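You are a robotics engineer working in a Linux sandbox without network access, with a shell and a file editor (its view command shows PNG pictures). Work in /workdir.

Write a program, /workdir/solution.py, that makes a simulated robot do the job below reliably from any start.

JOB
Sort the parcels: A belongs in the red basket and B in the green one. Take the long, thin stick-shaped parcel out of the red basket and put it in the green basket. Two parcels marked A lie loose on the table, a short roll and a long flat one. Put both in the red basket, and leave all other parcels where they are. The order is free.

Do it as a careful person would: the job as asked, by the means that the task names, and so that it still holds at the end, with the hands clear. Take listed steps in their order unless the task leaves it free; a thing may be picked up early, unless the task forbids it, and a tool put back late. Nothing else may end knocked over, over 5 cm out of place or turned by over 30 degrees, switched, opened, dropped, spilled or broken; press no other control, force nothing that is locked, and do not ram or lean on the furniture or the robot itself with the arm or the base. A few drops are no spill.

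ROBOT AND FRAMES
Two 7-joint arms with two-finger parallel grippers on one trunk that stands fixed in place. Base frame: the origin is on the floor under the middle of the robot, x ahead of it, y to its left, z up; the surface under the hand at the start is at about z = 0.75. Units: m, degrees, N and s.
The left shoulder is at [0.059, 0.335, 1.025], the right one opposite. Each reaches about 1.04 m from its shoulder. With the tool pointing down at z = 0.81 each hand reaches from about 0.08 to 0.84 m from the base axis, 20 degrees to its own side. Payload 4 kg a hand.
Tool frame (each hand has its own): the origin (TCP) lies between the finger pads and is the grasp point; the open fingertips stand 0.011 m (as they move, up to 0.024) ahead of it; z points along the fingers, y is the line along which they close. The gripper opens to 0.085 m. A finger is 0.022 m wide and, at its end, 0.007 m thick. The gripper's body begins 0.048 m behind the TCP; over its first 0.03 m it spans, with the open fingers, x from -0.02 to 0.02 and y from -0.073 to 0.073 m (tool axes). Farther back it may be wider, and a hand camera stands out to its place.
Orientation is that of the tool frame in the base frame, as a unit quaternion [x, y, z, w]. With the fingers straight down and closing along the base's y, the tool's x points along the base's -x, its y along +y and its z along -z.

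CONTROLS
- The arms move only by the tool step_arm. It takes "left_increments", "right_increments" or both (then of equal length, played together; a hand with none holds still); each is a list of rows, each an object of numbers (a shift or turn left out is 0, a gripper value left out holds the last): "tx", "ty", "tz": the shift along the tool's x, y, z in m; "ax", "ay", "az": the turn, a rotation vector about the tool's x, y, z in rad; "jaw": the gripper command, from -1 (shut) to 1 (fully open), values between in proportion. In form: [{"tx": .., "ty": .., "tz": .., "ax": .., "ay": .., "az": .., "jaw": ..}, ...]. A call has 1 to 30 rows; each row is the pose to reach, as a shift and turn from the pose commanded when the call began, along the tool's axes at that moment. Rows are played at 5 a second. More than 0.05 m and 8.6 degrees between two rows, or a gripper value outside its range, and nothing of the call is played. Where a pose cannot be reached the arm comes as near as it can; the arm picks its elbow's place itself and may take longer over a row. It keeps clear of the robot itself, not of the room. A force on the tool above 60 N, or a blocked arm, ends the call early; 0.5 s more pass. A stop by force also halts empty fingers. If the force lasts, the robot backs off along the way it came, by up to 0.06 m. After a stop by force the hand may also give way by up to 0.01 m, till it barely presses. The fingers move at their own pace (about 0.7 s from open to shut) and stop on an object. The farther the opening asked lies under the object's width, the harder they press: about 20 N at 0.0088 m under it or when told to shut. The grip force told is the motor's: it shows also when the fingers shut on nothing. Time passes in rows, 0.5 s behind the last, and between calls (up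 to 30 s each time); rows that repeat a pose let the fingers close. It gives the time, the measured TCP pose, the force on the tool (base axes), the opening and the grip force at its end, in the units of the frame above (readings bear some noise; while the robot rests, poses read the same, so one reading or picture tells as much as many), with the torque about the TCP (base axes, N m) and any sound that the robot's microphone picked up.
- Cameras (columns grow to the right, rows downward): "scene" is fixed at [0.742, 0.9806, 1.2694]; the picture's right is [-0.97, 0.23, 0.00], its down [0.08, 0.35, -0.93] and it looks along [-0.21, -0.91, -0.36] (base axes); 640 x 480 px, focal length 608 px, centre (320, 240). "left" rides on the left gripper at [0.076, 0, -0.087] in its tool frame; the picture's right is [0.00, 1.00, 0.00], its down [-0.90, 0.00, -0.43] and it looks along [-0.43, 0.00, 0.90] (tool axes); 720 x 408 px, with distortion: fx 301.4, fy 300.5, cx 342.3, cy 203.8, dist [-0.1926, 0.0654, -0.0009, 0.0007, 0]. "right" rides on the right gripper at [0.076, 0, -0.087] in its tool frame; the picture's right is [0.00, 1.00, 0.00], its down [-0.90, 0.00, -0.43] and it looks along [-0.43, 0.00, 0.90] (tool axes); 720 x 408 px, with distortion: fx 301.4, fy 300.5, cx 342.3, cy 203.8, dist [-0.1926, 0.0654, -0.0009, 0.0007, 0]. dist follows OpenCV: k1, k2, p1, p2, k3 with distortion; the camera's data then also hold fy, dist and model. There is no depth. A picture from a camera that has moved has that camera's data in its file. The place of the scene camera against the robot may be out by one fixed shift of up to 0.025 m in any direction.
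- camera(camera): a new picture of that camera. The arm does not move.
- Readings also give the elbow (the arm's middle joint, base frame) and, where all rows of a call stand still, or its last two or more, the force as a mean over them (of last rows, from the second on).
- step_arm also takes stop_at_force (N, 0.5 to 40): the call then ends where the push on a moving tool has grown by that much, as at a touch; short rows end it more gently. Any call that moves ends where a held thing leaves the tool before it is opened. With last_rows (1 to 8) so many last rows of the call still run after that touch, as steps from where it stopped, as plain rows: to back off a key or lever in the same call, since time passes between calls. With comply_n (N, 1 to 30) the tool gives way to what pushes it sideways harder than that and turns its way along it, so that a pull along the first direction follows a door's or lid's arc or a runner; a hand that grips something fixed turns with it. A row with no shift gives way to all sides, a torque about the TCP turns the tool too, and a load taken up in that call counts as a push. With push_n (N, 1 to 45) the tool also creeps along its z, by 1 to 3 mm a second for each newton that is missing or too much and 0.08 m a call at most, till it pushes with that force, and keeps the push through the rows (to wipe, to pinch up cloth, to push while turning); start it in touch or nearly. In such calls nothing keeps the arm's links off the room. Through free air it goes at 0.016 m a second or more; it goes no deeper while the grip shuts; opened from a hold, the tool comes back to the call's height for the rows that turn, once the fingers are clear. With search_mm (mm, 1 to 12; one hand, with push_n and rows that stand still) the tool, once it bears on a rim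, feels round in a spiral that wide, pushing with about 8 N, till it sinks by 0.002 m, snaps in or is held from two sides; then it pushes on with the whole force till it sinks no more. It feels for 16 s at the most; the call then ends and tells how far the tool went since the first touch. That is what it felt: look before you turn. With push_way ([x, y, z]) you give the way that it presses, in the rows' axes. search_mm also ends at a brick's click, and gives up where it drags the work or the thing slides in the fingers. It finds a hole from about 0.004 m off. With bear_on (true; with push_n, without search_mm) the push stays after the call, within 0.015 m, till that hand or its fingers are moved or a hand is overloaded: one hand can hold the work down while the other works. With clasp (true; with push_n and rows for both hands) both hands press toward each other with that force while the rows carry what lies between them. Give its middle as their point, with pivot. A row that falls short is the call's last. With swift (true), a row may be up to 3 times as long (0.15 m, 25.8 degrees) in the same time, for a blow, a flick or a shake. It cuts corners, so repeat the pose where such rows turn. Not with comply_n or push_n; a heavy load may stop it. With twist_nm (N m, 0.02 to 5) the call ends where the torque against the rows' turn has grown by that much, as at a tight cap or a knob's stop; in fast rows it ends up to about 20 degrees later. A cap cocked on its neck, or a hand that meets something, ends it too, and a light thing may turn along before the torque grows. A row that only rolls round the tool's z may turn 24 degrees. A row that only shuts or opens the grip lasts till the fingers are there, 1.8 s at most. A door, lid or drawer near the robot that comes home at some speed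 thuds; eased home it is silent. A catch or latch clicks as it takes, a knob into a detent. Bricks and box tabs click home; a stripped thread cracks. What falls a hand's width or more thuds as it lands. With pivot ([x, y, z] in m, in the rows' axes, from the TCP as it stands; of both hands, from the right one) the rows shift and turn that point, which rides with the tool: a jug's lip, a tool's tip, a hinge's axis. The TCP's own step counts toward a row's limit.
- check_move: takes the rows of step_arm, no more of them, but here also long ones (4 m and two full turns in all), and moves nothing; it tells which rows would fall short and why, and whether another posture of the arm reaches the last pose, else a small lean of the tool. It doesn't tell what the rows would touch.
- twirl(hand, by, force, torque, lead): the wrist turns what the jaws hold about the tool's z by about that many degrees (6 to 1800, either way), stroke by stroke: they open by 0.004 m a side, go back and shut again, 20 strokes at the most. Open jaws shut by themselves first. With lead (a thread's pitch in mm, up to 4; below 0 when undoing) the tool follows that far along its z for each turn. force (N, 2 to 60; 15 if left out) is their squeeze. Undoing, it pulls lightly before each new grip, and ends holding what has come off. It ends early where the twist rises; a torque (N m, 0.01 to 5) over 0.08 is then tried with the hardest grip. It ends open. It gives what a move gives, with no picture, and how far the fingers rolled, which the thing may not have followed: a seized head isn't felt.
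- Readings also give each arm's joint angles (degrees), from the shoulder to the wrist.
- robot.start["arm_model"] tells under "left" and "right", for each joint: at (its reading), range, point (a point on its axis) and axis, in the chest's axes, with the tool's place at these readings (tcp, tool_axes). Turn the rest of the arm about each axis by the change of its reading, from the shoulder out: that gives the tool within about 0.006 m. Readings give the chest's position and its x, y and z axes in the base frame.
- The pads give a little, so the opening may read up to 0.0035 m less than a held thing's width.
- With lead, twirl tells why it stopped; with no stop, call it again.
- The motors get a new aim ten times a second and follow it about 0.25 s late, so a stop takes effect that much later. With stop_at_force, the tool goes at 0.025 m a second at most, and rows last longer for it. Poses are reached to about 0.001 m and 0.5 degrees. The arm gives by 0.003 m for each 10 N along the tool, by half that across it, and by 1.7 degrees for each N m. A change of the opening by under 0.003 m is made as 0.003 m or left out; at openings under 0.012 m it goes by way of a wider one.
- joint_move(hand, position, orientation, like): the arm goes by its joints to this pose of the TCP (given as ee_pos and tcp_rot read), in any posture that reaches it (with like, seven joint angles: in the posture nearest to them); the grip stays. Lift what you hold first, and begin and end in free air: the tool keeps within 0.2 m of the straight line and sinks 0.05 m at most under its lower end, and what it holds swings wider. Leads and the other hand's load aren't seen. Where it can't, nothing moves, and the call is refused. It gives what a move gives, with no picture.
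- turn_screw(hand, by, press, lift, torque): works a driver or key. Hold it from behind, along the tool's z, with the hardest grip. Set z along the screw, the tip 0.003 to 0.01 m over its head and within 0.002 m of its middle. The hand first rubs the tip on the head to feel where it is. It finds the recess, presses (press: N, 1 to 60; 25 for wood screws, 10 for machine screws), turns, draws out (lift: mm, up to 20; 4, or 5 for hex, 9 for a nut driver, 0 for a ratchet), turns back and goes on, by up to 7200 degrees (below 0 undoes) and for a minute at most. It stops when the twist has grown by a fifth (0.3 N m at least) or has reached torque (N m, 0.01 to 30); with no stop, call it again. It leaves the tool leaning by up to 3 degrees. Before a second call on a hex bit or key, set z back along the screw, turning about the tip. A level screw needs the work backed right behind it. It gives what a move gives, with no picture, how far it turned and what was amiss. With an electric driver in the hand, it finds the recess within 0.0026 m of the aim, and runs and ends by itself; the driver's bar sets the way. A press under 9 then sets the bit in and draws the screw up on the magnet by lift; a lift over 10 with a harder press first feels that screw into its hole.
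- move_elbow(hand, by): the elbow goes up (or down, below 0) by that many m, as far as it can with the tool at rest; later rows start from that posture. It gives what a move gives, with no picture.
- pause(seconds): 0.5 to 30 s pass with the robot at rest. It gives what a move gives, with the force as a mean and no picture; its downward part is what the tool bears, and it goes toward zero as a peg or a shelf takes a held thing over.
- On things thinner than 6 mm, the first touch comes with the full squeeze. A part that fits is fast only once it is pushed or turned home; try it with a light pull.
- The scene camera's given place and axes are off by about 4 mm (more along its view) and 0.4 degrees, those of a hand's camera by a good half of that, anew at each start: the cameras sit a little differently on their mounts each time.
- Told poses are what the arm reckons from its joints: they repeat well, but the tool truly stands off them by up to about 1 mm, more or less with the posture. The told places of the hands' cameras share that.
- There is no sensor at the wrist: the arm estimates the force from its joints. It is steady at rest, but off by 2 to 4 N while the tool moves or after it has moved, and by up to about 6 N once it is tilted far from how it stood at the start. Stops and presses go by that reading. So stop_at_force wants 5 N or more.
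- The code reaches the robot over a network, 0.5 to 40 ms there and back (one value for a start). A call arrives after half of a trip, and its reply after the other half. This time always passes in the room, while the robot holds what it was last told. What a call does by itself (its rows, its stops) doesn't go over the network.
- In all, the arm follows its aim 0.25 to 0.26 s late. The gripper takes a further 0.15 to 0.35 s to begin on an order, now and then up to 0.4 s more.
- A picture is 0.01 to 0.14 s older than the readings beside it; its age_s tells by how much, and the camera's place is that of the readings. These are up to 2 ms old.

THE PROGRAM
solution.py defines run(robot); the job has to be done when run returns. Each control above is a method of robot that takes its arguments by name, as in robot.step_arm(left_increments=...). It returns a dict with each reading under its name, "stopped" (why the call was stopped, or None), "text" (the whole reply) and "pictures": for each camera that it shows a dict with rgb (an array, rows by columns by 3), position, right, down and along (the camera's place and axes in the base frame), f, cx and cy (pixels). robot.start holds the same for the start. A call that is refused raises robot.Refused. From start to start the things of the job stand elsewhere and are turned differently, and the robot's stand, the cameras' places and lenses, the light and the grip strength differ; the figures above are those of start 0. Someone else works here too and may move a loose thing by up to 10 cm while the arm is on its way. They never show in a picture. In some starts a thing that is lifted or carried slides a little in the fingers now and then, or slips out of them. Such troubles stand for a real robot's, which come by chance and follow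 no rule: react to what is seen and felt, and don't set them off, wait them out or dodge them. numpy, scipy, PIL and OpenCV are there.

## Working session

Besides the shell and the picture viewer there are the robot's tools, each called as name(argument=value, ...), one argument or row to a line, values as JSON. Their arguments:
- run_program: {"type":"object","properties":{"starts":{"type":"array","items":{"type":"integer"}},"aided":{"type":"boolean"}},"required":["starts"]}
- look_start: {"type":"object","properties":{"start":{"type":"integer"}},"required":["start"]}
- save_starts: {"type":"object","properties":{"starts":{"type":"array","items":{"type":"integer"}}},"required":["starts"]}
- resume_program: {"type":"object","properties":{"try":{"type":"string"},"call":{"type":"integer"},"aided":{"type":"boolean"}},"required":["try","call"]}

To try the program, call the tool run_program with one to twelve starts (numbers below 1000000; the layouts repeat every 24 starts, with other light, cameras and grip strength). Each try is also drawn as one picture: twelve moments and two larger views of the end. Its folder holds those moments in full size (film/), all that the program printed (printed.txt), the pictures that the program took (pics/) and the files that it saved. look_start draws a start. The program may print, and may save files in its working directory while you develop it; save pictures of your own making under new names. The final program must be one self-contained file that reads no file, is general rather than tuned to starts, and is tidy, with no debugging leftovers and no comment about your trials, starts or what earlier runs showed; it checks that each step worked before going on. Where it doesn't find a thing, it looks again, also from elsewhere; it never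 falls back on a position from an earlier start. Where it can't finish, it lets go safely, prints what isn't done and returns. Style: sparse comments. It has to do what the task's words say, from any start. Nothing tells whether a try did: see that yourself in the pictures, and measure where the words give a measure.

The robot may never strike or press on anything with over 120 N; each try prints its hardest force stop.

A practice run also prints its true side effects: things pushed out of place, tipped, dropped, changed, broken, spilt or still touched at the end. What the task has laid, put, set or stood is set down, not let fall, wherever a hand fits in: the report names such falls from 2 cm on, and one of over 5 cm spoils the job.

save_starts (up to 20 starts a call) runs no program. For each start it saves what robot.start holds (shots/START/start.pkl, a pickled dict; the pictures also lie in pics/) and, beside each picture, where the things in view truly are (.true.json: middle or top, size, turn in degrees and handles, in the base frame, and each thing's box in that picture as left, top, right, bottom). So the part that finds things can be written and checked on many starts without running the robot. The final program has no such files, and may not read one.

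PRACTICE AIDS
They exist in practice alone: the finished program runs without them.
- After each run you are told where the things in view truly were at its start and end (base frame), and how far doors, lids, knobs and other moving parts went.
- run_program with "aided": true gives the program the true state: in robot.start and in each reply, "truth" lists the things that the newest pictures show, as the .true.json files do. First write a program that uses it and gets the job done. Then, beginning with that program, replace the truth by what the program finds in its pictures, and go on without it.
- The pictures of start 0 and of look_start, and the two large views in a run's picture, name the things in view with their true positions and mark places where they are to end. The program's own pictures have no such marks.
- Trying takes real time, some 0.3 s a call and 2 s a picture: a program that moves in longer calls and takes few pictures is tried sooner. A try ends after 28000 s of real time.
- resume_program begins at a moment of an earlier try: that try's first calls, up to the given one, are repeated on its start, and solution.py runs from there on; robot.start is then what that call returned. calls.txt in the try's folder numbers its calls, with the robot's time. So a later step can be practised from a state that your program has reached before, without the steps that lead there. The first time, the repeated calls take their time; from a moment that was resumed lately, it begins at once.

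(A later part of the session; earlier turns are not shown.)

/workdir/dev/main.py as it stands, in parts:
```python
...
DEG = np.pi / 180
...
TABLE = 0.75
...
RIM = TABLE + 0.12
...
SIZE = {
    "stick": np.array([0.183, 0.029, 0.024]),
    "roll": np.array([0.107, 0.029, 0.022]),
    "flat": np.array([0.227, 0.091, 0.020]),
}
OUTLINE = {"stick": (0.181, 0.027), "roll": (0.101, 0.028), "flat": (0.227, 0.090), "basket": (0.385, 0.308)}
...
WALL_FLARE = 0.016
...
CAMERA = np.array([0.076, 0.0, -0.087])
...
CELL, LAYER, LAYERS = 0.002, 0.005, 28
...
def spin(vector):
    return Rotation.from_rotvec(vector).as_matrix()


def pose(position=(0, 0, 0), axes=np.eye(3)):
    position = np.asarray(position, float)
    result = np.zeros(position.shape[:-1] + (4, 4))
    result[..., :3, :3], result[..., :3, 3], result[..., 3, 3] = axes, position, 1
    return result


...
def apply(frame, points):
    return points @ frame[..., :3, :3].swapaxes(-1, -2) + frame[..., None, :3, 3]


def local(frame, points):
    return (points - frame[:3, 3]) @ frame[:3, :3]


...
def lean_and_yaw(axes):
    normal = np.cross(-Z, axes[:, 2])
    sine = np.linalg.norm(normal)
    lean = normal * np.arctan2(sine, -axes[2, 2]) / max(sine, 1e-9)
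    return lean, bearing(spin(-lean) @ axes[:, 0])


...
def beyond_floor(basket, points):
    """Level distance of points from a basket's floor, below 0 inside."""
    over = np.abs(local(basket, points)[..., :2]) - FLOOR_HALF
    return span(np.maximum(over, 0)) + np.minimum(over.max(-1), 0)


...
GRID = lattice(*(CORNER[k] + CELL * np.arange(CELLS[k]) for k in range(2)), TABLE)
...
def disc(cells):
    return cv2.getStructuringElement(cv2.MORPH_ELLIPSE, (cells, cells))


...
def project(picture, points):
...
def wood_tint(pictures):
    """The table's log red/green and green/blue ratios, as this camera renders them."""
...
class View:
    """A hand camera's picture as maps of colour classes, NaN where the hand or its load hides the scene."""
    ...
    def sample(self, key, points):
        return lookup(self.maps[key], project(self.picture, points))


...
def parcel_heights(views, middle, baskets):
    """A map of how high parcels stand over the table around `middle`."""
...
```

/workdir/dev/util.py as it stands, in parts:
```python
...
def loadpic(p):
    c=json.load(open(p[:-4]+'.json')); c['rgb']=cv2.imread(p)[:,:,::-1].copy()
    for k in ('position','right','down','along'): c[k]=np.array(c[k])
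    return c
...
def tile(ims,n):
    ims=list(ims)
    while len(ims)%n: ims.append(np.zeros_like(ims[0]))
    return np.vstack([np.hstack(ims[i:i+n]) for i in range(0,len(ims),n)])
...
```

```bash
cd /workdir; cat > dev/lg.sh <<'EOF'
for d in "$@"; do echo "--- $d"; grep -E "^(##|!!|END|  \?\?| = locate)" /workdir/runs/$d/log.txt | grep -vE "^## (scan|set_down|unclasp|withdraw)" | sed -E 's/ s-?0.00//g' | cut -c1-${W:-170}; done
EOF
sh dev/lg.sh 010_start25 010_start26 010_start32
```

```text
--- 010_start25
## overview 0.000 call 2
## deliver stick call 30
 = locate stick -> P(0.795,0.133,0.766 y161) 0.4s
## carry stick Grip(4.29 left T(-0.023,0.002,0.019 y179 l21) w0.042 ('stick', 'left', 180, 20)) P(0.530,0.000,0.762 y165) call 30
  ?? call 38 stopped in row 5 (left hand): the held thing left the tool; the commanded pose is now the measured one
!! carry stick Grip(4.29 left T(-0.023,0.002,0.019 y179 l21) w0.042 ('stick', 'left', 180, 20)) P(0.530,0.000,0.762 y165) Setback('stopped in row 5 (left hand): the held 
 = locate stick -> P(0.799,0.134,0.766 y157) 2.9s
## carry stick Grip(3.34 left T(0.053,-0.000,0.016 y180 l11) w0.042 ('stick', 'left', 180, 11)) P(0.530,0.000,0.762 y165) call 61
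 = locate stick -> P(0.533,-0.000,0.762 y165) 0.4s
## carry stick Grip(0.28 right T(0.006,-0.000,0.017 y180 l20) w0.066 ('stick', 'right', 180, 20)) P(0.805,-0.280,0.766 y170) call 76
  ?? call 84 stopped in row 6 (right hand): the held thing left the tool; the commanded pose is now the measured one
!! carry stick Grip(0.28 right T(0.006,-0.000,0.017 y180 l20) w0.066 ('stick', 'right', 180, 20)) P(0.805,-0.280,0.766 y170) Setback('stopped in row 6 (right hand): the h
 = locate stick -> P(0.516,0.009,0.762 y172) 4.4s
## carry stick Grip(0.54 right T(0.009,-0.000,0.018 y180 l28) w0.066 ('stick', 'right', 180, 28)) P(0.805,-0.280,0.766 y170) call 107
  ?? call 115 stopped in row 4 (right hand): the held thing left the tool; the commanded pose is now the measured one
!! carry stick Grip(0.54 right T(0.009,-0.000,0.018 y180 l28) w0.066 ('stick', 'right', 180, 28)) P(0.805,-0.280,0.766 y170) Setback('stopped in row 4 (right hand): the h
 = locate stick -> P(0.503,0.013,0.762 y177) 2.9s
## carry stick Grip(0.08 right T(0.003,-0.000,0.016 y180 l11) w0.066 ('stick', 'right', 180, 11)) P(0.795,-0.249,0.766 y-170) call 138
!! confirm_basket green right stick P(0.796,-0.249,0.919 y-170 s-0.01) Setback('the green basket or something in it has moved') call 149
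## take_back right T(0.497,0.013,0.779 y-3 l11) [-0.191, 0.009, 0.982] call 149
 = locate stick -> P(0.503,0.015,0.762 y177) 3.0s
## carry stick Grip(0.68 right T(0.006,-0.000,0.017 y180 l20) w0.066 ('stick', 'right', 180, 20)) P(0.800,-0.265,0.766 y180) call 177
!! confirm_basket green right stick P(0.800,-0.265,0.917 y180) Setback('the green basket or something in it has moved') call 188
## take_back right T(0.497,0.015,0.780 y-2 l20) [-0.342, 0.015, 0.94] call 188
 = locate stick -> P(0.506,0.016,0.762 y178) 2.9s
## carry stick Grip(0.85 right T(0.012,-0.000,0.018 y180 l35) w0.066 ('stick', 'right', 180, 35)) P(0.833,-0.288,0.766 y160) call 217
 = locate stick -> P(0.833,-0.287,0.766 y160) 0.4s
## deliver roll call 243
 = locate roll -> P(0.485,-0.098,0.761 y133) 0.3s
## carry roll Grip(0.08 left T(0.003,-0.000,0.017 y180 l11) w0.066 ('roll', 'left', 180, 11)) P(0.764,0.162,0.765 y160) call 257
 = locate roll -> P(0.763,0.161,0.765 y161) 0.2s
## deliver flat call 282
 = locate flat -> P(0.483,0.159,0.760 y11) 0.3s
## slide flat Grip(0.36 left T(-0.000,0.004,0.023 y-90 l15) w0.085 on top) call 284
 = locate flat -> P(0.576,0.200,0.760 y89) 0.3s
## carry_flat {left:Grip(0.00 left T(0.124,0.001,0.017 y180 l4) w0.037 clasp),right:Grip(0.00 right T(-0.126,0.010,0.019 y-90 l29) w0.000 clasp)} P(0.749,0.213,0.800 y89)
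 = locate flat -> P(0.745,0.213,0.787 y89) 0.8s
END elbow -0.394 cpu 87.800424408
--- 010_start26
## overview 0.000 call 2
## deliver stick call 30
 = locate stick -> P(0.695,0.184,0.766 y161) 0.4s
## carry stick Grip(3.92 left T(-0.020,0.002,0.016 y180 l7) w0.042 ('stick', 'left', 180, 0)) P(0.425,0.178,0.762 y135) call 30
 = locate stick -> P(0.428,0.177,0.762 y134) 0.4s
## carry stick Grip(0.18 right T(-0.010,0.000,0.014 y180 l0) w0.066 ('stick', 'right', 180, 0)) P(0.690,-0.363,0.766 y120) call 46
!! confirm_basket green right stick P(0.689,-0.364,0.922 y120 s-0.01) Setback('the green basket or something in it has moved') call 56
## take_back right T(0.433,0.169,0.776 y-46 l0) [-0.0, -0.0, 1.0] call 56
 = locate stick -> P(0.428,0.177,0.762 y134) 3.1s
## carry stick Grip(0.17 right T(-0.003,0.000,0.016 y180 l11) w0.066 ('stick', 'right', 180, -11)) P(0.673,-0.365,0.766 y110) call 86
!! confirm_basket green right stick P(0.674,-0.364,0.920 y110) Setback('the green basket or something in it has moved') call 97
## take_back right T(0.427,0.174,0.778 y-46 l11) [0.133, -0.137, 0.982] call 97
 = locate stick -> P(0.429,0.176,0.762 y134) 3.2s
## carry stick Grip(0.16 right T(-0.010,0.000,0.014 y0 l0) w0.066 ('stick', 'right', 0, 0)) P(0.663,-0.369,0.766 y100) call 128
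!! confirm_basket green right stick P(0.661,-0.371,0.919 y100) Setback('the green basket or something in it has moved') call 138
## take_back right T(0.433,0.168,0.777 y133 l0) [-0.0, -0.0, 1.0] call 138
 = locate stick -> P(0.429,0.175,0.762 y133) 2.9s
## carry stick Grip(0.16 right T(-0.003,0.000,0.016 y0 l11) w0.066 ('stick', 'right', 0, 11)) P(0.647,-0.364,0.766 y90) call 167
!! confirm_basket green right stick P(0.649,-0.364,0.915 y90) Setback('the green basket or something in it has moved') call 178
## take_back right T(0.428,0.173,0.778 y133 l10) [0.131, -0.139, 0.982] call 178
 = locate stick -> P(0.430,0.177,0.762 y133) 3.0s
## carry stick Grip(0.38 right T(-0.007,0.000,0.016 y0 l11) w0.066 ('stick', 'right', 0, -11)) P(0.673,-0.365,0.766 y110) call 207
!! confirm_basket green right stick P(0.670,-0.366,0.920 y110 s-0.01) Setback('the green basket or something in it has moved') call 218
## take_back right T(0.432,0.171,0.778 y133 l11) [-0.131, 0.139, 0.982] call 218
 = locate stick -> P(0.428,0.177,0.762 y131) 2.7s
## carry stick Grip(0.34 right T(-0.006,0.000,0.017 y0 l20) w0.066 ('stick', 'right', 0, 20)) P(0.632,-0.359,0.766 y80) call 247
 = locate stick -> P(0.635,-0.361,0.766 y81) 0.4s
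## deliver roll call 273
 = locate roll -> P(0.481,-0.005,0.761 y72) 0.3s
## carry roll Grip(0.00 left T(0.000,0.000,0.015 y180 l0) w0.066 ('roll', 'left', 180, 0)) P(0.658,0.220,0.765 y160) call 287
 = locate roll -> P(0.657,0.222,0.765 y160) 0.2s
## deliver flat call 311
 = locate flat -> P(0.390,0.436,0.760 y88) 0.3s
## slide flat Grip(0.52 left T(0.000,0.018,0.021 y-90 l0) w0.085 on top) call 313
 = locate flat -> P(0.460,0.257,0.760 y87) 0.3s
## carry_flat {left:Grip(0.00 left T(0.124,0.000,0.014 y180 l0) w0.044 clasp),right:Grip(0.00 right T(-0.126,0.006,0.019 y-90 l18) w0.000 clasp)} P(0.651,0.264,0.800 y86)
 = locate flat -> P(0.651,0.266,0.787 y86) 0.8s
END elbow -0.4841 cpu 88.348078435
--- 010_start32
## overview 0.000 call 2
## deliver stick call 30
 = locate stick -> P(0.743,0.081,0.766 y161) 0.4s
## carry stick Grip(4.14 right T(-0.016,0.002,0.019 y178 l36) w0.042 ('stick', 'right', 180, 35)) P(0.804,-0.527,0.766 y130) call 30
 = locate stick -> P(0.805,-0.526,0.766 y129) 0.4s
## deliver roll call 54
 = locate roll -> P(0.581,0.031,0.761 y99) 0.3s
## free_up roll call 67
## slide roll Grip(6.28 left T(-0.000,0.009,0.035 y-90 l28) w0.045 on top) call 67
!! slide roll Grip(6.28 left T(-0.000,0.009,0.035 y-90 l28) w0.045 on top) Setback('the arm fell short') call 73
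 = locate roll -> P(0.589,0.031,0.761 y99) 0.3s
## free_up roll call 88
## slide roll Grip(6.28 left T(-0.000,0.009,0.035 y-90 l28) w0.045 on top) call 88
!! slide roll Grip(6.28 left T(-0.000,0.009,0.035 y-90 l28) w0.045 on top) Setback('the arm fell short') call 95
 = locate roll -> P(0.601,0.026,0.761 y99) 0.3s
## free_up roll call 113
## slide roll Grip(6.28 left T(-0.000,0.009,0.035 y-90 l28) w0.045 on top) call 113
!! slide roll Grip(6.28 left T(-0.000,0.009,0.035 y-90 l28) w0.045 on top) Setback('the arm fell short') call 120
 = locate roll -> P(0.606,0.029,0.761 y91) 0.3s
## free_up roll call 136
## slide roll Grip(7.59 right T(-0.000,0.016,0.035 y-90 l40) w0.045 on top) call 136
!! slide roll Grip(7.59 right T(-0.000,0.016,0.035 y-90 l40) w0.045 on top) Setback('the arm fell short') call 143
 = locate roll -> P(0.609,0.028,0.761 y91) 0.3s
## free_up roll call 159
## slide roll Grip(6.28 right T(-0.000,0.009,0.035 y-90 l28) w0.045 on top) call 159
!! slide roll Grip(6.28 right T(-0.000,0.009,0.035 y-90 l28) w0.045 on top) Setback('the arm fell short') call 165
 = locate roll -> P(0.613,0.029,0.761 y89) 0.3s
## free_up roll call 181
## slide roll Grip(7.59 right T(-0.000,0.016,0.035 y-90 l40) w0.045 on top) call 181
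!! slide roll Grip(7.59 right T(-0.000,0.016,0.035 y-90 l40) w0.045 on top) Setback('the arm fell short') call 188
## overview 0.000 call 207
## overview 0.100 call 237
## overview -0.100 call 267
 = locate roll -> None 24.5s
## deliver flat call 298
 = locate flat -> P(0.549,0.314,0.760 y93) 0.4s
## slide flat Grip(0.36 left T(-0.000,0.004,0.023 y-90 l15) w0.085 on top) call 301
 = locate flat -> P(0.528,0.255,0.760 y85) 0.3s
## carry_flat {left:Grip(0.00 left T(0.124,0.000,0.014 y180 l0) w0.044 clasp),right:Grip(0.00 right T(-0.126,0.008,0.019 y-90 l24) w0.000 clasp)} P(0.710,0.160,0.810 y87)
 = locate flat -> P(0.716,0.180,0.769 y90) 0.8s
END elbow -0.458 cpu 108.571625233
```

```bash
cd /workdir; sh dev/lg.sh 010_start29 | head -30; cat dev/util.py; ls runs/010_start26/pics | head -40; head -20 runs/010_start26/calls.txt
```

```text
--- 010_start29
## overview 0.000 call 2
## deliver stick call 30
 = locate stick -> P(0.749,0.132,0.766 y161) 0.5s
## carry stick Grip(3.59 left T(-0.023,0.002,0.019 y179 l21) w0.042 ('stick', 'left', 180, 20)) P(0.530,0.133,0.762 y90) call 30
 = locate stick -> P(0.538,0.137,0.762 y89) 0.4s
## carry stick Grip(0.60 right T(0.000,0.002,0.013 y0 l7) w0.066 ('stick', 'right', 0, 0)) P(0.707,-0.332,0.766 y90) call 46
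  ?? call 54 stopped in row 6 (right hand): the held thing left the tool; the commanded pose is now the measured one
!! carry stick Grip(0.60 right T(0.000,0.002,0.013 y0 l7) w0.066 ('stick', 'right', 0, 0)) P(0.707,-0.332,0.766 y90) Setback('stopped in row 6 (right hand): the held thin
 = locate stick -> P(0.493,0.138,0.762 y83) 3.3s
## carry stick Grip(0.08 right T(-0.003,0.000,0.016 y0 l11) w0.066 ('stick', 'right', 0, 11)) P(0.677,-0.342,0.766 y80) call 79
!! confirm_basket green right stick P(0.676,-0.344,0.921 y80) Setback('the green basket or something in it has moved') call 90
## take_back right T(0.488,0.135,0.779 y84 l11) [-0.022, -0.19, 0.982] call 90
  ?? call 91 heard: thud | stopped in row 21 (right hand): the held thing left the tool; the commanded pose is now the measured one
 = locate stick -> P(0.505,0.090,0.762 y86) 4.7s
## carry stick Grip(0.28 right T(-0.006,0.000,0.017 y0 l20) w0.066 ('stick', 'right', 0, 20)) P(0.707,-0.332,0.766 y80) call 115
!! confirm_basket green right stick P(0.707,-0.332,0.918 y80) Setback('the green basket or something in it has moved') call 126
## take_back right T(0.501,0.085,0.779 y86 l20) [-0.026, -0.341, 0.94] call 126
 = locate stick -> P(0.509,0.092,0.762 y86) 3.3s
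## carry stick Grip(0.40 right T(0.000,0.000,0.014 y0 l0) w0.066 ('stick', 'right', 0, 0)) P(0.670,-0.345,0.766 y90) call 157
!! confirm_basket green right stick P(0.668,-0.346,0.920 y90) Setback('the green basket or something in it has moved') call 167
## take_back right T(0.505,0.091,0.776 y87 l0) [-0.0, -0.0, 1.0] call 167
 = locate stick -> P(0.512,0.091,0.762 y87) 3.2s
## carry stick Grip(0.40 right T(-0.007,0.000,0.017 y180 l22) w0.066 ('stick', 'right', 180, -22)) P(0.692,-0.337,0.766 y80) call 197
!! confirm_basket green right stick P(0.691,-0.338,0.918 y80) Setback('the green basket or something in it has moved') call 208
## take_back right T(0.502,0.090,0.779 y-93 l22) [-0.02, -0.374, 0.927] call 208
  ?? call 210 heard: thud | stopped in row 10 (right hand): the held thing left the tool; the commanded pose is now the measured one
!! set_down right T(0.502,0.090,0.779 y-93 l22) [-0.02, -0.374, 0.927] Setback('it slipped from the fingers') call 213
 = locate stick -> P(0.502,0.051,0.762 y101) 2.8s
## carry stick Grip(0.08 right T(0.003,0.000,0.016 y0 l11) w0.066 ('stick', 'right', 0, -11)) P(0.665,-0.356,0.766 y100) call 236
import json,glob,pickle,numpy as np,cv2
def load(s):
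    th={}
    for f in glob.glob(f'/workdir/shots/{s}/pics/*.true.json'):
        for t in json.load(open(f))['things']: th[t['name']]=t
    return pickle.load(open(f'/workdir/shots/{s}/start.pkl','rb')),th
def loadpic(p):
    c=json.load(open(p[:-4]+'.json')); c['rgb']=cv2.imread(p)[:,:,::-1].copy()
    for k in ('position','right','down','along'): c[k]=np.array(c[k])
    return c
def project(c,P):
    d=np.asarray(P,float)-c['position']
    z=d@c['along']; zz=np.maximum(z,1e-3); x=d@c['right']/zz; y=d@c['down']/zz
    if c.get('dist') is not None:
        k1,k2,p1,p2,k3=c['dist']; r2=x*x+y*y
        k=1+r2*(k1+r2*(k2+r2*k3))
        x,y=x*k+2*p1*x*y+p2*(r2+2*x*x), y*k+p1*(r2+2*y*y)+2*p2*x*y
    u=c['f']*x+c['cx']; v=c.get('fy',c['f'])*y+c['cy']
    return np.stack([np.where(z>1e-3,u,-1e4),np.where(z>1e-3,v,-1e4)],-1)
def ortho(c,ctr,yaw,L,W,z,res):
    a=np.arange(-L/2,L/2,res); b=np.arange(W/2,-W/2,-res)
    A,B=np.meshgrid(a,b); cs,sn=np.cos(np.radians(yaw)),np.sin(np.radians(yaw))
    P=np.stack([ctr[0]+A*cs-B*sn,ctr[1]+A*sn+B*cs,np.full_like(A,z)],-1)
    uv=np.clip(project(c,P),-1e4,1e4).astype(np.float32)
    return cv2.remap(np.ascontiguousarray(c['rgb'][:,:,::-1]),uv[...,0],uv[...,1],cv2.INTER_CUBIC)
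def tile(ims,n):
    ims=list(ims)
    while len(ims)%n: ims.append(np.zeros_like(ims[0]))
    return np.vstack([np.hstack(ims[i:i+n]) for i in range(0,len(ims),n)])
def dataset(s):
    r=glob.glob(f'/workdir/runs/00[56]_start{s}')[0]
    th=json.load(open(r+'/truth.json'))
    return {h:[loadpic(p) for p in sorted(glob.glob(r+f'/pics/*_{h}.png'))] for h in('left','right','scene')},th
GOOD=[s for s in range(24) if s not in(2,6,14,15,18)]
000_left.json
000_left.png
000_right.json
000_right.png
000_scene.json
000_scene.png
006_left.json
006_left.png
007_right.json
007_right.png
009_left.json
009_left.png
010_right.json
010_right.png
014_right.json
014_right.png
016_right.json
016_right.png
018_right.json
018_right.png
021_right.json
021_right.png
023_right.json
023_right.png
027_left.json
027_left.png
029_left.json
029_left.png
032_left.json
032_left.png
034_left.json
034_left.png
036_left.json
036_left.png
040_left.json
040_left.png
057_left.json
057_left.png
063_right.json
063_right.png
1 9.4 s joint_move
2 17.4 s joint_move
3 18.8 s step_arm
4 18.8 s camera
5 18.9 s camera
6 21.2 s step_arm
7 21.2 s camera
8 21.3 s camera
9 24.3 s step_arm
10 26.1 s step_arm
11 26.1 s camera
12 27.5 s step_arm
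13 27.5 s camera
14 28.9 s step_arm
15 29.0 s camera
16 30.4 s step_arm
17 30.4 s camera
18 31.9 s step_arm
19 31.9 s camera
20 36.1 s step_arm
```

```bash
cd /workdir; grep -n "free_up roll call 67" -B3 -A22 runs/010_start32/log.txt | cut -c1-250;  grep -n "call 38 stopped" -B8 -A3 runs/010_start25/log.txt | cut -c1-250; grep -n "call 84 stopped" -B2 -A1 runs/010_start25/log.txt | cut -c1-250;  grep -n "call 115 stopped" -B2 -A1 runs/010_start25/log.txt | cut -c1-250
```

```text
100- = grasp_options  -> [] 0.6s
101- = plan_carry  -> [inf,None] 0.0s
102- = plan_carry  -> [inf,None] 0.0s
103:## free_up roll call 67
104- = plan_slide  -> [6.517,[Grip(6.28 left T(-0.000,0.009,0.035 y-90 l28) w0.045 on top),.]] 0.4s
105- = plan_slide  -> [6.517,None] 0.0s
106-## slide roll Grip(6.28 left T(-0.000,0.009,0.035 y-90 l28) w0.045 on top) call 67
107-   mv 68 127.3 {left:T(0.531,0.024,0.935 y9 l28)} {left:0.045} {hold:2} -> T(0.530,0.024,0.935 y8 l28) F[1.8, 3.4, 0.8] w0.0452 g0.0 j[58, 30, 19, 97, 20, 38, -65] 
108-   mv 69 129.1 {left:T(0.531,0.024,0.876 y9 l28)} None {step:0.020,hold:2} -> T(0.531,0.025,0.876 y9 l28) F[1.0, 2.8, 1.6] w0.0452 g0.1 j[58, 36, 20, 100, 21, 30, -69] 
109-   cam 70 left [0.5568, 0.0278, 0.9887]
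110- = find_lying  -> [0.920,P(0.583,0.031,0.761 y99 s0.00)] 0.0s
111- = confirm roll [left] -> P(0.583,0.031,0.761 y99 s0.00) 0.1s
112-   mv 71 134.4 {left:T(0.577,0.030,0.792 y9 l28)} {step:0.005,stop_at_force:6} -> T(0.577,0.029,0.795 y9 l28) F[-1.7, 2.9, 5.1] w0.0452 g0.7 j[53, 47, 20, 97, 20, 20, -68] 
113-   mv 72 136.2 {left:T(0.577,0.029,0.795 y9 l28)} {hold:4,push_n:12,push_way:[-0.469,-0.000,0.883]} -> T(0.577,0.028,0.795 y9 l28) F[-4.4, 3.7, 12.8] w0.046 g2.0 j[54, 47, 20, 97, 20, 20, -68] 
114-   mv 73 138.5 {left:T(0.483,0.017,0.795 y9 l28)} None {step:0.015,turn:4.500,push_n:12,push_way:[-0.469,-0.000,0.883]} -> T(0.487,0.017,0.774 y8 l29) F[8.2, 1.2, 10.4] w0.0456 g0.9 j[69, 47, 29, 110, 18, 12, -77] the arm fell short
115-!! slide roll Grip(6.28 left T(-0.000,0.009,0.035 y-90 l28) w0.045 on top) Setback('the arm fell short') call 73
116-## withdraw  call 73
117-   mv 74 140.5 {left:T(0.487,0.017,0.935 y8 l29)} None {} -> T(0.486,0.018,0.928 y8 l28) F[3.2, 0.1, -1.8] w0.0452 g0.2 j[67, 28, 25, 102, 18, 37, -68] 
118-   mv 75 141.7 {left:T(0.487,0.017,0.935 y8 l29)} None {} -> T(0.487,0.018,0.935 y8 l29) F[0.5, 1.9, -2.6] w0.0452 g0.1 j[68, 28, 26, 102, 19, 36, -69] 
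119-   mv 76 145.4 {left:T(0.440,0.470,1.100 y0 l0)} {left:0.085} {} -> T(0.438,0.468,1.102 y0 l0) F[0.0, 3.4, -0.8] w0.085 g0.0 j[7, 13, 35, 83, -7, 86, 28] 
120-## scan red call 76
121-   mv 77 148.9 {left:T(0.718,0.157,1.014 y-15 l18)} {left:0.085} {hold:2} -> T(0.718,0.157,1.014 y-15 l18) F[-0.7, 3.0, -0.9] w0.085 g0.2 j[26, 41, 26, 57, -21, 67, 12] 
122-   cam 78 left [0.7612, 0.1448, 1.12]
123-   mv 79 151.1 {left:T(0.731,0.205,1.014 y-15 l18)} None {hold:2} -> T(0.731,0.205,1.014 y-15 l18) F[0.2, 1.1, 1.0] w0.085 g0.1 j[21, 42, 25, 56, -21, 67, 16] 
124-   cam 80 left [0.7744, 0.1922, 1.1208]
125-   mv 81 153.2 {left:T(0.761,0.145,1.014 y-15 l18)} None {hold:2} -> T(0.761,0.145,1.014 y-15 l18) F[0.4, 1.0, -1.8] w0.085 g0.0 j[23, 49, 25, 42, -21, 74, 9] 
52-   mv 32 49.0 {left:T(0.815,0.124,0.875 y-20 l21)} None {step:0.020,hold:2} -> T(0.816,0.124,0.875 y-21 l21) F[0.7, 2.9, -0.5] w0.0424 g0.1 j[18, 61, 2, 41, 5, 58, 1] 
53-   cam 33 left [0.8503, 0.0966, 0.9825]
54- = find_lying  -> [0.518,P(0.794,0.135,0.766 y161 s0.00)] 0.0s
55- = confirm stick [left] -> P(0.794,0.135,0.766 y161 s0.00) 0.1s
56-   mv 34 52.7 {left:T(0.815,0.126,0.820 y-21 l21)} {step:0.005,stop_at_force:7} -> T(0.815,0.125,0.821 y-20 l22) F[0.2, 0.7, -1.5] w0.0424 g0.1 j[18, 64, 2, 46, 6, 50, 0] 
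57-   mv 35 55.4 {left:T(0.815,0.126,0.785 y-21 l21)} {step:0.005,stop_at_force:7} -> T(0.815,0.125,0.788 y-21 l22) F[-1.8, 2.0, -0.3] w0.0424 g0.0 j[18, 66, 2, 47, 6, 46, -1] stopped in row 9 (left hand): the force on the tool changed by as much as 
58-   mv 36 56.5 {left:T(0.815,0.126,0.785 y-21 l21)} {step:0.005,stop_at_force:7} -> T(0.816,0.125,0.788 y-20 l22) F[-1.8, 1.1, 2.0] w0.0424 g0.2 j[18, 66, 2, 47, 6, 47, 0] 
59-   mv 37 59.0 {left:T(0.816,0.125,0.788 y-20 l22)} {left:0.000} {hold:5} -> T(0.816,0.126,0.787 y-20 l21) F[-1.9, 3.0, 2.5] w0.0304 g43.3 j[18, 66, 2, 47, 6, 47, 0] 
60:  ?? call 38 stopped in row 5 (left hand): the held thing left the tool; the commanded pose is now the measured one
61-   mv 38 60.5 {left:T(0.816,0.126,0.935 y-20 l21)} None {step:0.015} -> T(0.816,0.126,0.852 y-20 l21) F[0.9, 1.6, -1.9] w0.0 g24.8 j[18, 62, 2, 43, 5, 55, 1] stopped in row 5 (left hand): the held thing left the tool; the commanded pose is now the
62-!! carry stick Grip(4.29 left T(-0.023,0.002,0.019 y179 l21) w0.042 ('stick', 'left', 180, 20)) P(0.530,0.000,0.762 y165 s0.00) Setback('stopped in row 5 (left hand): the held thing left the tool; the commanded pose is now the measured one') call 
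63-## withdraw  call 38
127-   mv 82 157.5 {right:T(0.526,0.001,0.779 y-15 l20)} {step:0.005,stop_at_force:7} -> T(0.527,0.001,0.778 y-15 l20) F[-1.0, 0.6, 0.7] w0.0665 g0.0 j[43, 47, -1, 93, 33, 34, -86] 
128-   mv 83 160.3 {right:T(0.527,0.001,0.778 y-15 l20)} {right:0.000} {hold:5} -> T(0.527,0.001,0.779 y-15 l20) F[-0.8, 0.2, 0.8] w0.0295 g43.4 j[43, 47, -1, 93, 33, 34, -86] 
129:  ?? call 84 stopped in row 6 (right hand): the held thing left the tool; the commanded pose is now the measured one
130-   mv 84 162.1 {right:T(0.494,0.010,0.873 y-15 l20)} None {hold:0,step:0.015} -> T(0.500,0.008,0.854 y-15 l20) F[0.1, 0.5, -0.4] w0.0 g32.6 j[45, 38, -4, 93, 30, 42, -84] stopped in row 6 (right hand): the held thing left the tool; the commanded 
171-   mv 113 237.8 {right:T(0.506,0.009,0.780 y-8 l28)} {step:0.005,stop_at_force:7} -> T(0.506,0.009,0.780 y-8 l28) F[0.1, 0.0, -1.2] w0.0665 g0.0 j[50, 46, 1, 102, 56, 28, -107] 
172-   mv 114 240.7 {right:T(0.506,0.009,0.780 y-8 l28)} {right:0.000} {hold:5} -> T(0.506,0.009,0.780 y-8 l28) F[-0.2, 0.2, -1.3] w0.0293 g42.7 j[50, 46, 1, 102, 56, 28, -107] 
173:  ?? call 115 stopped in row 4 (right hand): the held thing left the tool; the commanded pose is now the measured one
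174-   mv 115 242.0 {right:T(0.459,0.016,0.869 y-8 l28)} None {hold:0,step:0.015} -> T(0.482,0.012,0.824 y-8 l28) F[0.2, -0.2, -0.4] w0.0 g35.1 j[51, 40, -2, 104, 52, 33, -104] stopped in row 4 (right hand): the held thing left the tool; the commande
```

```bash
cd /workdir; grep -E "^## carry|\?\?" runs/010_start29/log.txt | cut -c1-60,100-150; grep -c "" runs/010_start*/log.txt; for s in 25 26 27 28 29 30 32 33 34 35 36; do echo $s $(grep -oE "w0.0(29|30)[0-9]* g[0-9.]+" runs/010_start$s/log.txt | head -1) carries $(grep -c "^## carry" runs/010_start$s/log.txt) slips $(grep -c "?? .*left the tool" runs/010_start$s/log.txt) setbacks $(grep -c '^!!' runs/010_start$s/log.txt); done; cat runs/010_start26/pics/063_right.json
```

```text
## carry stick Grip(3.59 left T(-0.023,0.002,0.019 y179 l21).530,0.133,0.762 y90 s0.00) call 30
## carry stick Grip(0.60 right T(0.000,0.002,0.013 y0 l7) w0-0.332,0.766 y90 s0.00) call 46
  ?? call 54 stopped in row 6 (right hand): the held thing l the measured one
## carry stick Grip(0.08 right T(-0.003,0.000,0.016 y0 l11) 77,-0.342,0.766 y80 s0.00) call 79
  ?? call 91 heard: thud | stopped in row 21 (right hand): tded pose is now the measured one
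## carry stick Grip(0.28 right T(-0.006,0.000,0.017 y0 l20) 07,-0.332,0.766 y80 s0.00) call 115
## carry stick Grip(0.40 right T(0.000,0.000,0.014 y0 l0) w0-0.345,0.766 y90 s0.00) call 157
## carry stick Grip(0.40 right T(-0.007,0.000,0.017 y180 l22P(0.692,-0.337,0.766 y80 s0.00) call 197
  ?? call 210 heard: thud | stopped in row 10 (right hand): nded pose is now the measured one
## carry stick Grip(0.08 right T(0.003,0.000,0.016 y0 l11) w65,-0.356,0.766 y100 s0.00) call 236
## carry stick Grip(0.10 right T(-0.003,0.000,0.016 y180 l11P(0.670,-0.345,0.766 y100 s0.00) call 275
  ?? call 283 stopped in row 7 (right hand): the held thing w the measured one
## carry stick Grip(0.00 right T(0.000,0.000,0.014 y180 l0) 685,-0.340,0.766 y120 s0.00) call 306
## carry stick Grip(0.21 right T(0.003,-0.000,0.016 y180 l11(0.685,-0.340,0.766 y120 s0.00) call 344
## carry stick Grip(0.40 right T(0.000,0.000,0.014 y180 l0) 685,-0.340,0.766 y120 s0.00) call 384
## carry stick Grip(0.34 right T(0.007,0.000,0.017 y0 l22) w90,-0.355,0.766 y80 s0.00) call 421
## carry roll Grip(0.28 right T(-0.007,0.000,0.018 y0 l20) w,0.163,0.761 y45 s0.00) call 474
## carry roll Grip(0.29 left T(-0.012,0.000,0.015 y0 l0) w0.60,0.765 y-20 s0.00) call 491
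## carry_flat {left:Grip(0.00 left T(0.124,0.000,0.014 y180  T(-0.126,0.006,0.019 y-90 l18) w0.000 clasp)} P(0.
runs/010_start25/log.txt:471
runs/010_start26/log.txt:504
runs/010_start27/log.txt:166
runs/010_start28/log.txt:165
runs/010_start29/log.txt:789
runs/010_start30/log.txt:210
runs/010_start31/log.txt:47
runs/010_start32/log.txt:525
runs/010_start33/log.txt:293
runs/010_start34/log.txt:314
runs/010_start35/log.txt:163
runs/010_start36/log.txt:228
25 w0.0304 g43.3 carries 9 slips 3 setbacks 5
26 w0.0305 g40.2 carries 9 slips 0 setbacks 5
27 w0.0308 g34.8 carries 3 slips 0 setbacks 0
28 w0.0308 g24.4 carries 3 slips 0 setbacks 0
29 w0.0305 g35.8 carries 15 slips 4 setbacks 12
30 w0.0305 g40.4 carries 4 slips 1 setbacks 1
32 w0.0296 g33.6 carries 2 slips 0 setbacks 6
33 w0.0299 g21.4 carries 5 slips 2 setbacks 2
34 w0.0304 g24.7 carries 6 slips 3 setbacks 3
35 w0.0296 g25.5 carries 3 slips 0 setbacks 0
36 w0.0303 g29.0 carries 4 slips 0 setbacks 0
{"position": [0.4869, 0.1159, 0.952], "right": [-0.7166, -0.6976, 0.0042], "down": [-0.6262, 0.6458, 0.4369], "along": [-0.3074, 0.3104, -0.8995], "f": 301.4, "cx": 342.3, "cy": 203.8, "fy": 300.5, "dist": [-0.1926, 0.0654, -0.0009, 0.0007, 0], "model": "radial", "age_s": 0.016}
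```

```bash
cd /workdir; cat >> dev/util.py <<'EOF'
import re
def campics(run):
    """call number -> picture path"""
    calls=[int(l.split()[0]) for l in open(f'/workdir/runs/{run}/calls.txt') if l.strip().endswith('camera')]
    pics=sorted([p for p in glob.glob(f'/workdir/runs/{run}/pics/*.png') if not p.split('/')[-1].startswith('000_')],key=lambda p:int(p.split('/')[-1].split('_')[0]))
    return dict(zip(calls[-len(pics):],pics))
def sheet(items,out='/tmp/v.png',n=2):
    ims=[]
    for run,c in items:
        im=cv2.resize(cv2.imread(campics(run)[c]),(720,408)); cv2.putText(im,f'{run} {c}',(5,20),0,.6,(0,255,255),2); ims.append(im)
    cv2.imwrite(out,tile(ims,n))
EOF
cd dev; python3 -c "
from util import *
sheet([('010_start26',56),('010_start26',97),('010_start25',149),('010_start29',90),('010_start29',167),('010_start32',70)])"
```

```text
(no output)
```

View /tmp/v.png

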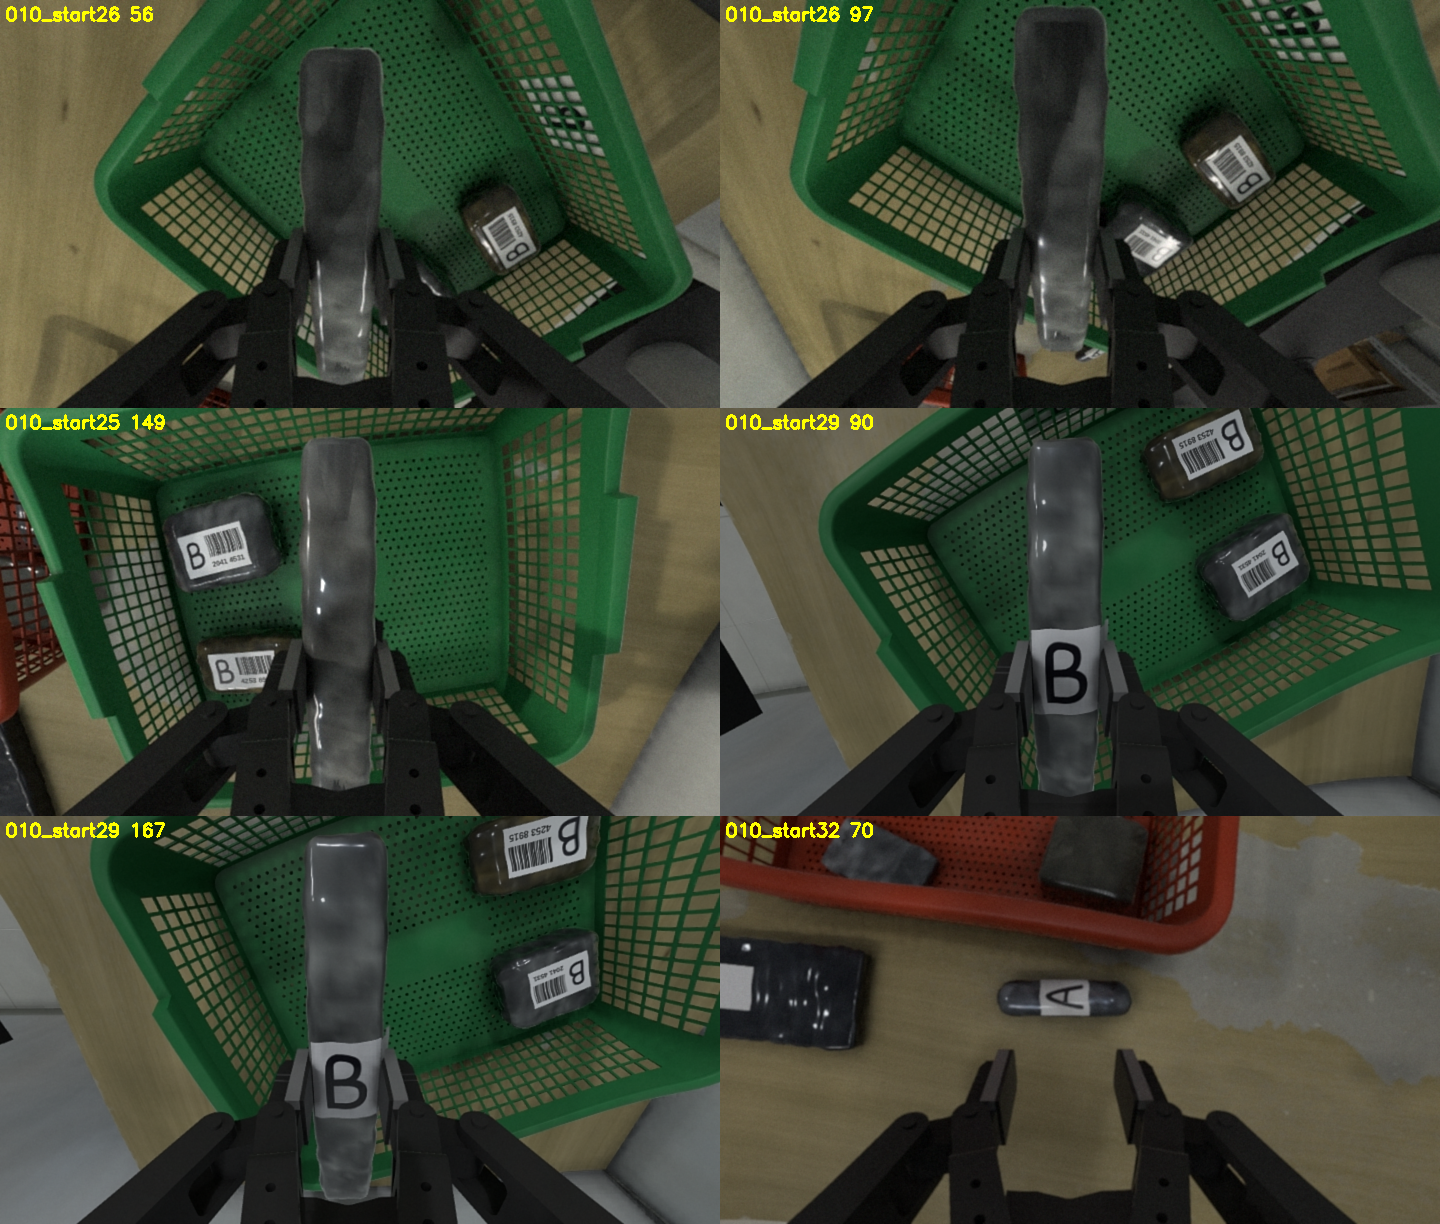

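```bash
cd /workdir; for s in 30 33 34; do grep -E "\?\?" -A1 runs/010_start$s/log.txt | cut -c1-150; grep -E " = locate" runs/010_start$s/log.txt; done
cd dev; cat > t3.py <<'EOF'
from util import *
import main as M
from main import *
def toolof(p):
    r,d,a=p['right'],p['down'],p['along']
    R=np.stack([r,d,a],1)@np.array([[0,1,0],[-.9026,0,-.4305],[-.4305,0,.9026]])
    return pose(p['position']-R@CAMERA,R)
ims=[]
for run,c,b in [('010_start26',56,(0.622,-.364,-20)),('010_start26',97,(0.622,-.364,-20)),('010_start25',149,(.802,-.244,-72)),('010_start29',90,(.751,-.323,-161))]:
    cp=campics(run); p=loadpic(cp[c]); tint=wood_tint([loadpic(cp[k]) for k in (5,8)])
    tool=toolof(p); parcel=pose(tool[:3,3]-.015*Z,spin(lean_and_yaw(tool[:3,:3])[1]*Z))
    corners = np.array(list(itertools.product((-1, 1), repeat=3))) * (SIZE['stick'] / 2 + (0.015, 0.003, 0.006))
    v=View(p,tool,.03,tint,local(tool,apply(parcel,corners)))
    basket=pose([b[0],b[1],.862],spin(b[2]*DEG*Z))
    over = (np.abs(local(basket, GRID)[..., :2]) - np.array(OUTLINE["basket"]) / 2)
    m=(np.abs(over.max(-1) + 0.009) < 0.002) & (over.min(-1) < -0.04)
    P=GRID + (RIM - 0.004 - TABLE) * Z
    rim=v.sample('green',P)[m]; uv=M.project(p,P[m])
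    print(np.sum(rim<.5),np.isfinite(rim).sum())
    im=p['rgb'][:,:,::-1].copy(); im[np.isnan(v.maps['green'])]+=np.uint8([60,0,0])
    for q,r in zip(uv,rim): cv2.circle(im,tuple(int(x) for x in q),1,(0,0,255) if r<.5 else (0,255,255),-1)
    vs=[View(loadpic(cp[k]),toolof(loadpic(cp[k])),.085,tint) for k in (11,13,15,17,19)]
    h=parcel_heights(vs,basket[:3,3],{'green':basket})*(beyond_floor(basket,GRID)<WALL_FLARE)
    h=cv2.erode(h,disc(9)); P=GRID+h[...,None]*Z; t=v.sample('green',P)[h>0]
    for q,r in zip(M.project(p,P[h>0]),t): cv2.circle(im,tuple(int(x) for x in q),0,(255,0,255) if r>.5 else (255,255,0),-1)
    print(np.sum(t>.5)*CELL**2)
    ims.append(im)
cv2.imwrite('/tmp/v.png',tile(ims,2))
EOF
python3 t3.py
```

```text
  ?? call 37 stopped in row 10 (left hand): the held thing left the tool; the commanded pose is now the measured one
   mv 37 73.5 {left:T(0.815,0.175,0.935 y-21 l21)} None {step:0.015} -> T(0.814,0.175,0.928 y-21 l21) F[-1.3, -0.7, 0.6] w0.0 g32.0 j[14, 56, 1, 41, 4
 = locate stick -> P(0.794,0.183,0.766 y161 s0.00) 0.5s
 = locate stick -> P(0.805,0.182,0.766 y160 s0.00) 2.8s
 = locate stick -> P(0.576,-0.060,0.762 y89 s0.00) 0.4s
 = locate stick -> P(0.918,-0.201,0.766 y20 s0.00) 0.4s
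 = locate roll -> P(0.581,0.150,0.761 y75 s0.00) 0.3s
 = locate roll -> P(0.779,0.203,0.765 y151 s0.00) 0.2s
 = locate flat -> P(0.473,0.454,0.760 y103 s0.00) 0.4s
  ?? call 76 stopped in row 4 (right hand): the held thing left the tool; the commanded pose is now the measured one
   mv 76 142.8 {right:T(0.443,-0.434,0.867 y-86 l29)} None {hold:0,step:0.015} -> T(0.451,-0.454,0.828 y-86 l29) F[0.0, -0.1, 0.9] w0.0 g15.6 j[19, 32
--
  ?? call 108 heard: thud | stopped in row 22 (right hand): the held thing left the tool; the commanded pose is now the measured one
   mv 108 193.9 {right:T(0.658,0.112,0.935 y68 l29)} None {step:0.025,turn:6,hold:2} -> T(0.570,-0.103,0.933 y10 l10) F[1.4, -1.2, 1.3] w0.0 g18.2 j[1
 = locate stick -> P(0.692,0.081,0.766 y161 s0.00) 0.5s
 = locate stick -> P(0.664,-0.556,0.766 y158 s0.00) 0.4s
 = locate roll -> P(0.462,-0.505,0.761 y96 s0.00) 0.3s
 = locate roll -> P(0.462,-0.499,0.761 y101 s0.00) 2.9s
 = locate roll -> P(0.538,-0.113,0.761 y48 s0.00) 3.9s
 = locate roll -> P(0.659,0.119,0.765 y160 s0.00) 0.2s
 = locate flat -> P(0.432,-0.140,0.760 y101 s0.00) 0.4s
 = locate flat -> P(0.462,0.091,0.760 y88 s0.00) 0.4s
 = locate flat -> P(0.649,0.158,0.787 y85 s0.00) 0.9s
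  ?? call 54 stopped in row 5 (right hand): the held thing left the tool; the commanded pose is now the measured one
   mv 54 115.0 {right:T(0.404,-0.069,0.873 y-32 l20)} None {hold:0,step:0.015} -> T(0.416,-0.076,0.834 y-32 l20) F[-0.7, 0.3, 0.6] w0.0 g20.3 j[51, 32
--
  ?? call 85 heard: thud | stopped in row 9 (right hand): the held thing left the tool; the commanded pose is now the measured one
   mv 85 161.4 {right:T(0.797,-0.143,0.935 y-0 l20)} None {step:0.025,turn:6,hold:2} -> T(0.587,-0.103,0.935 y-17 l19) F[-0.6, -0.6, 0.9] w0.0 g19.8 j
--
  ?? call 117 heard: thud | stopped in row 14 (right hand): the held thing left the tool; the commanded pose is now the measured one
   mv 117 208.1 {right:T(0.794,-0.107,0.935 y-20 l28)} None {step:0.025,turn:6,hold:2} -> T(0.794,-0.108,0.935 y-20 l28) F[1.0, -0.2, 0.5] w0.0 g17.8 
 = locate stick -> P(0.697,0.180,0.766 y161 s0.00) 0.5s
 = locate stick -> P(0.440,-0.089,0.762 y148 s0.00) 0.4s
 = locate stick -> P(0.436,-0.089,0.762 y148 s0.00) 2.8s
 = locate stick -> P(0.557,-0.100,0.762 y160 s0.00) 3.4s
 = locate stick -> P(0.805,-0.111,0.766 y159 s0.00) 0.4s
 = locate roll -> P(0.447,0.026,0.761 y144 s0.00) 0.3s
 = locate roll -> P(0.659,0.205,0.765 y160 s0.00) 0.2s
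 = locate flat -> P(0.386,0.584,0.760 y138 s0.00) 0.3s
 = locate flat -> P(0.472,0.283,0.760 y86 s0.00) 0.4s
 = locate flat -> P(0.661,0.267,0.787 y89 s0.00) 0.8s
103 466
0.0
131 371
0.0
183 391
0.0
174 289
0.0
```

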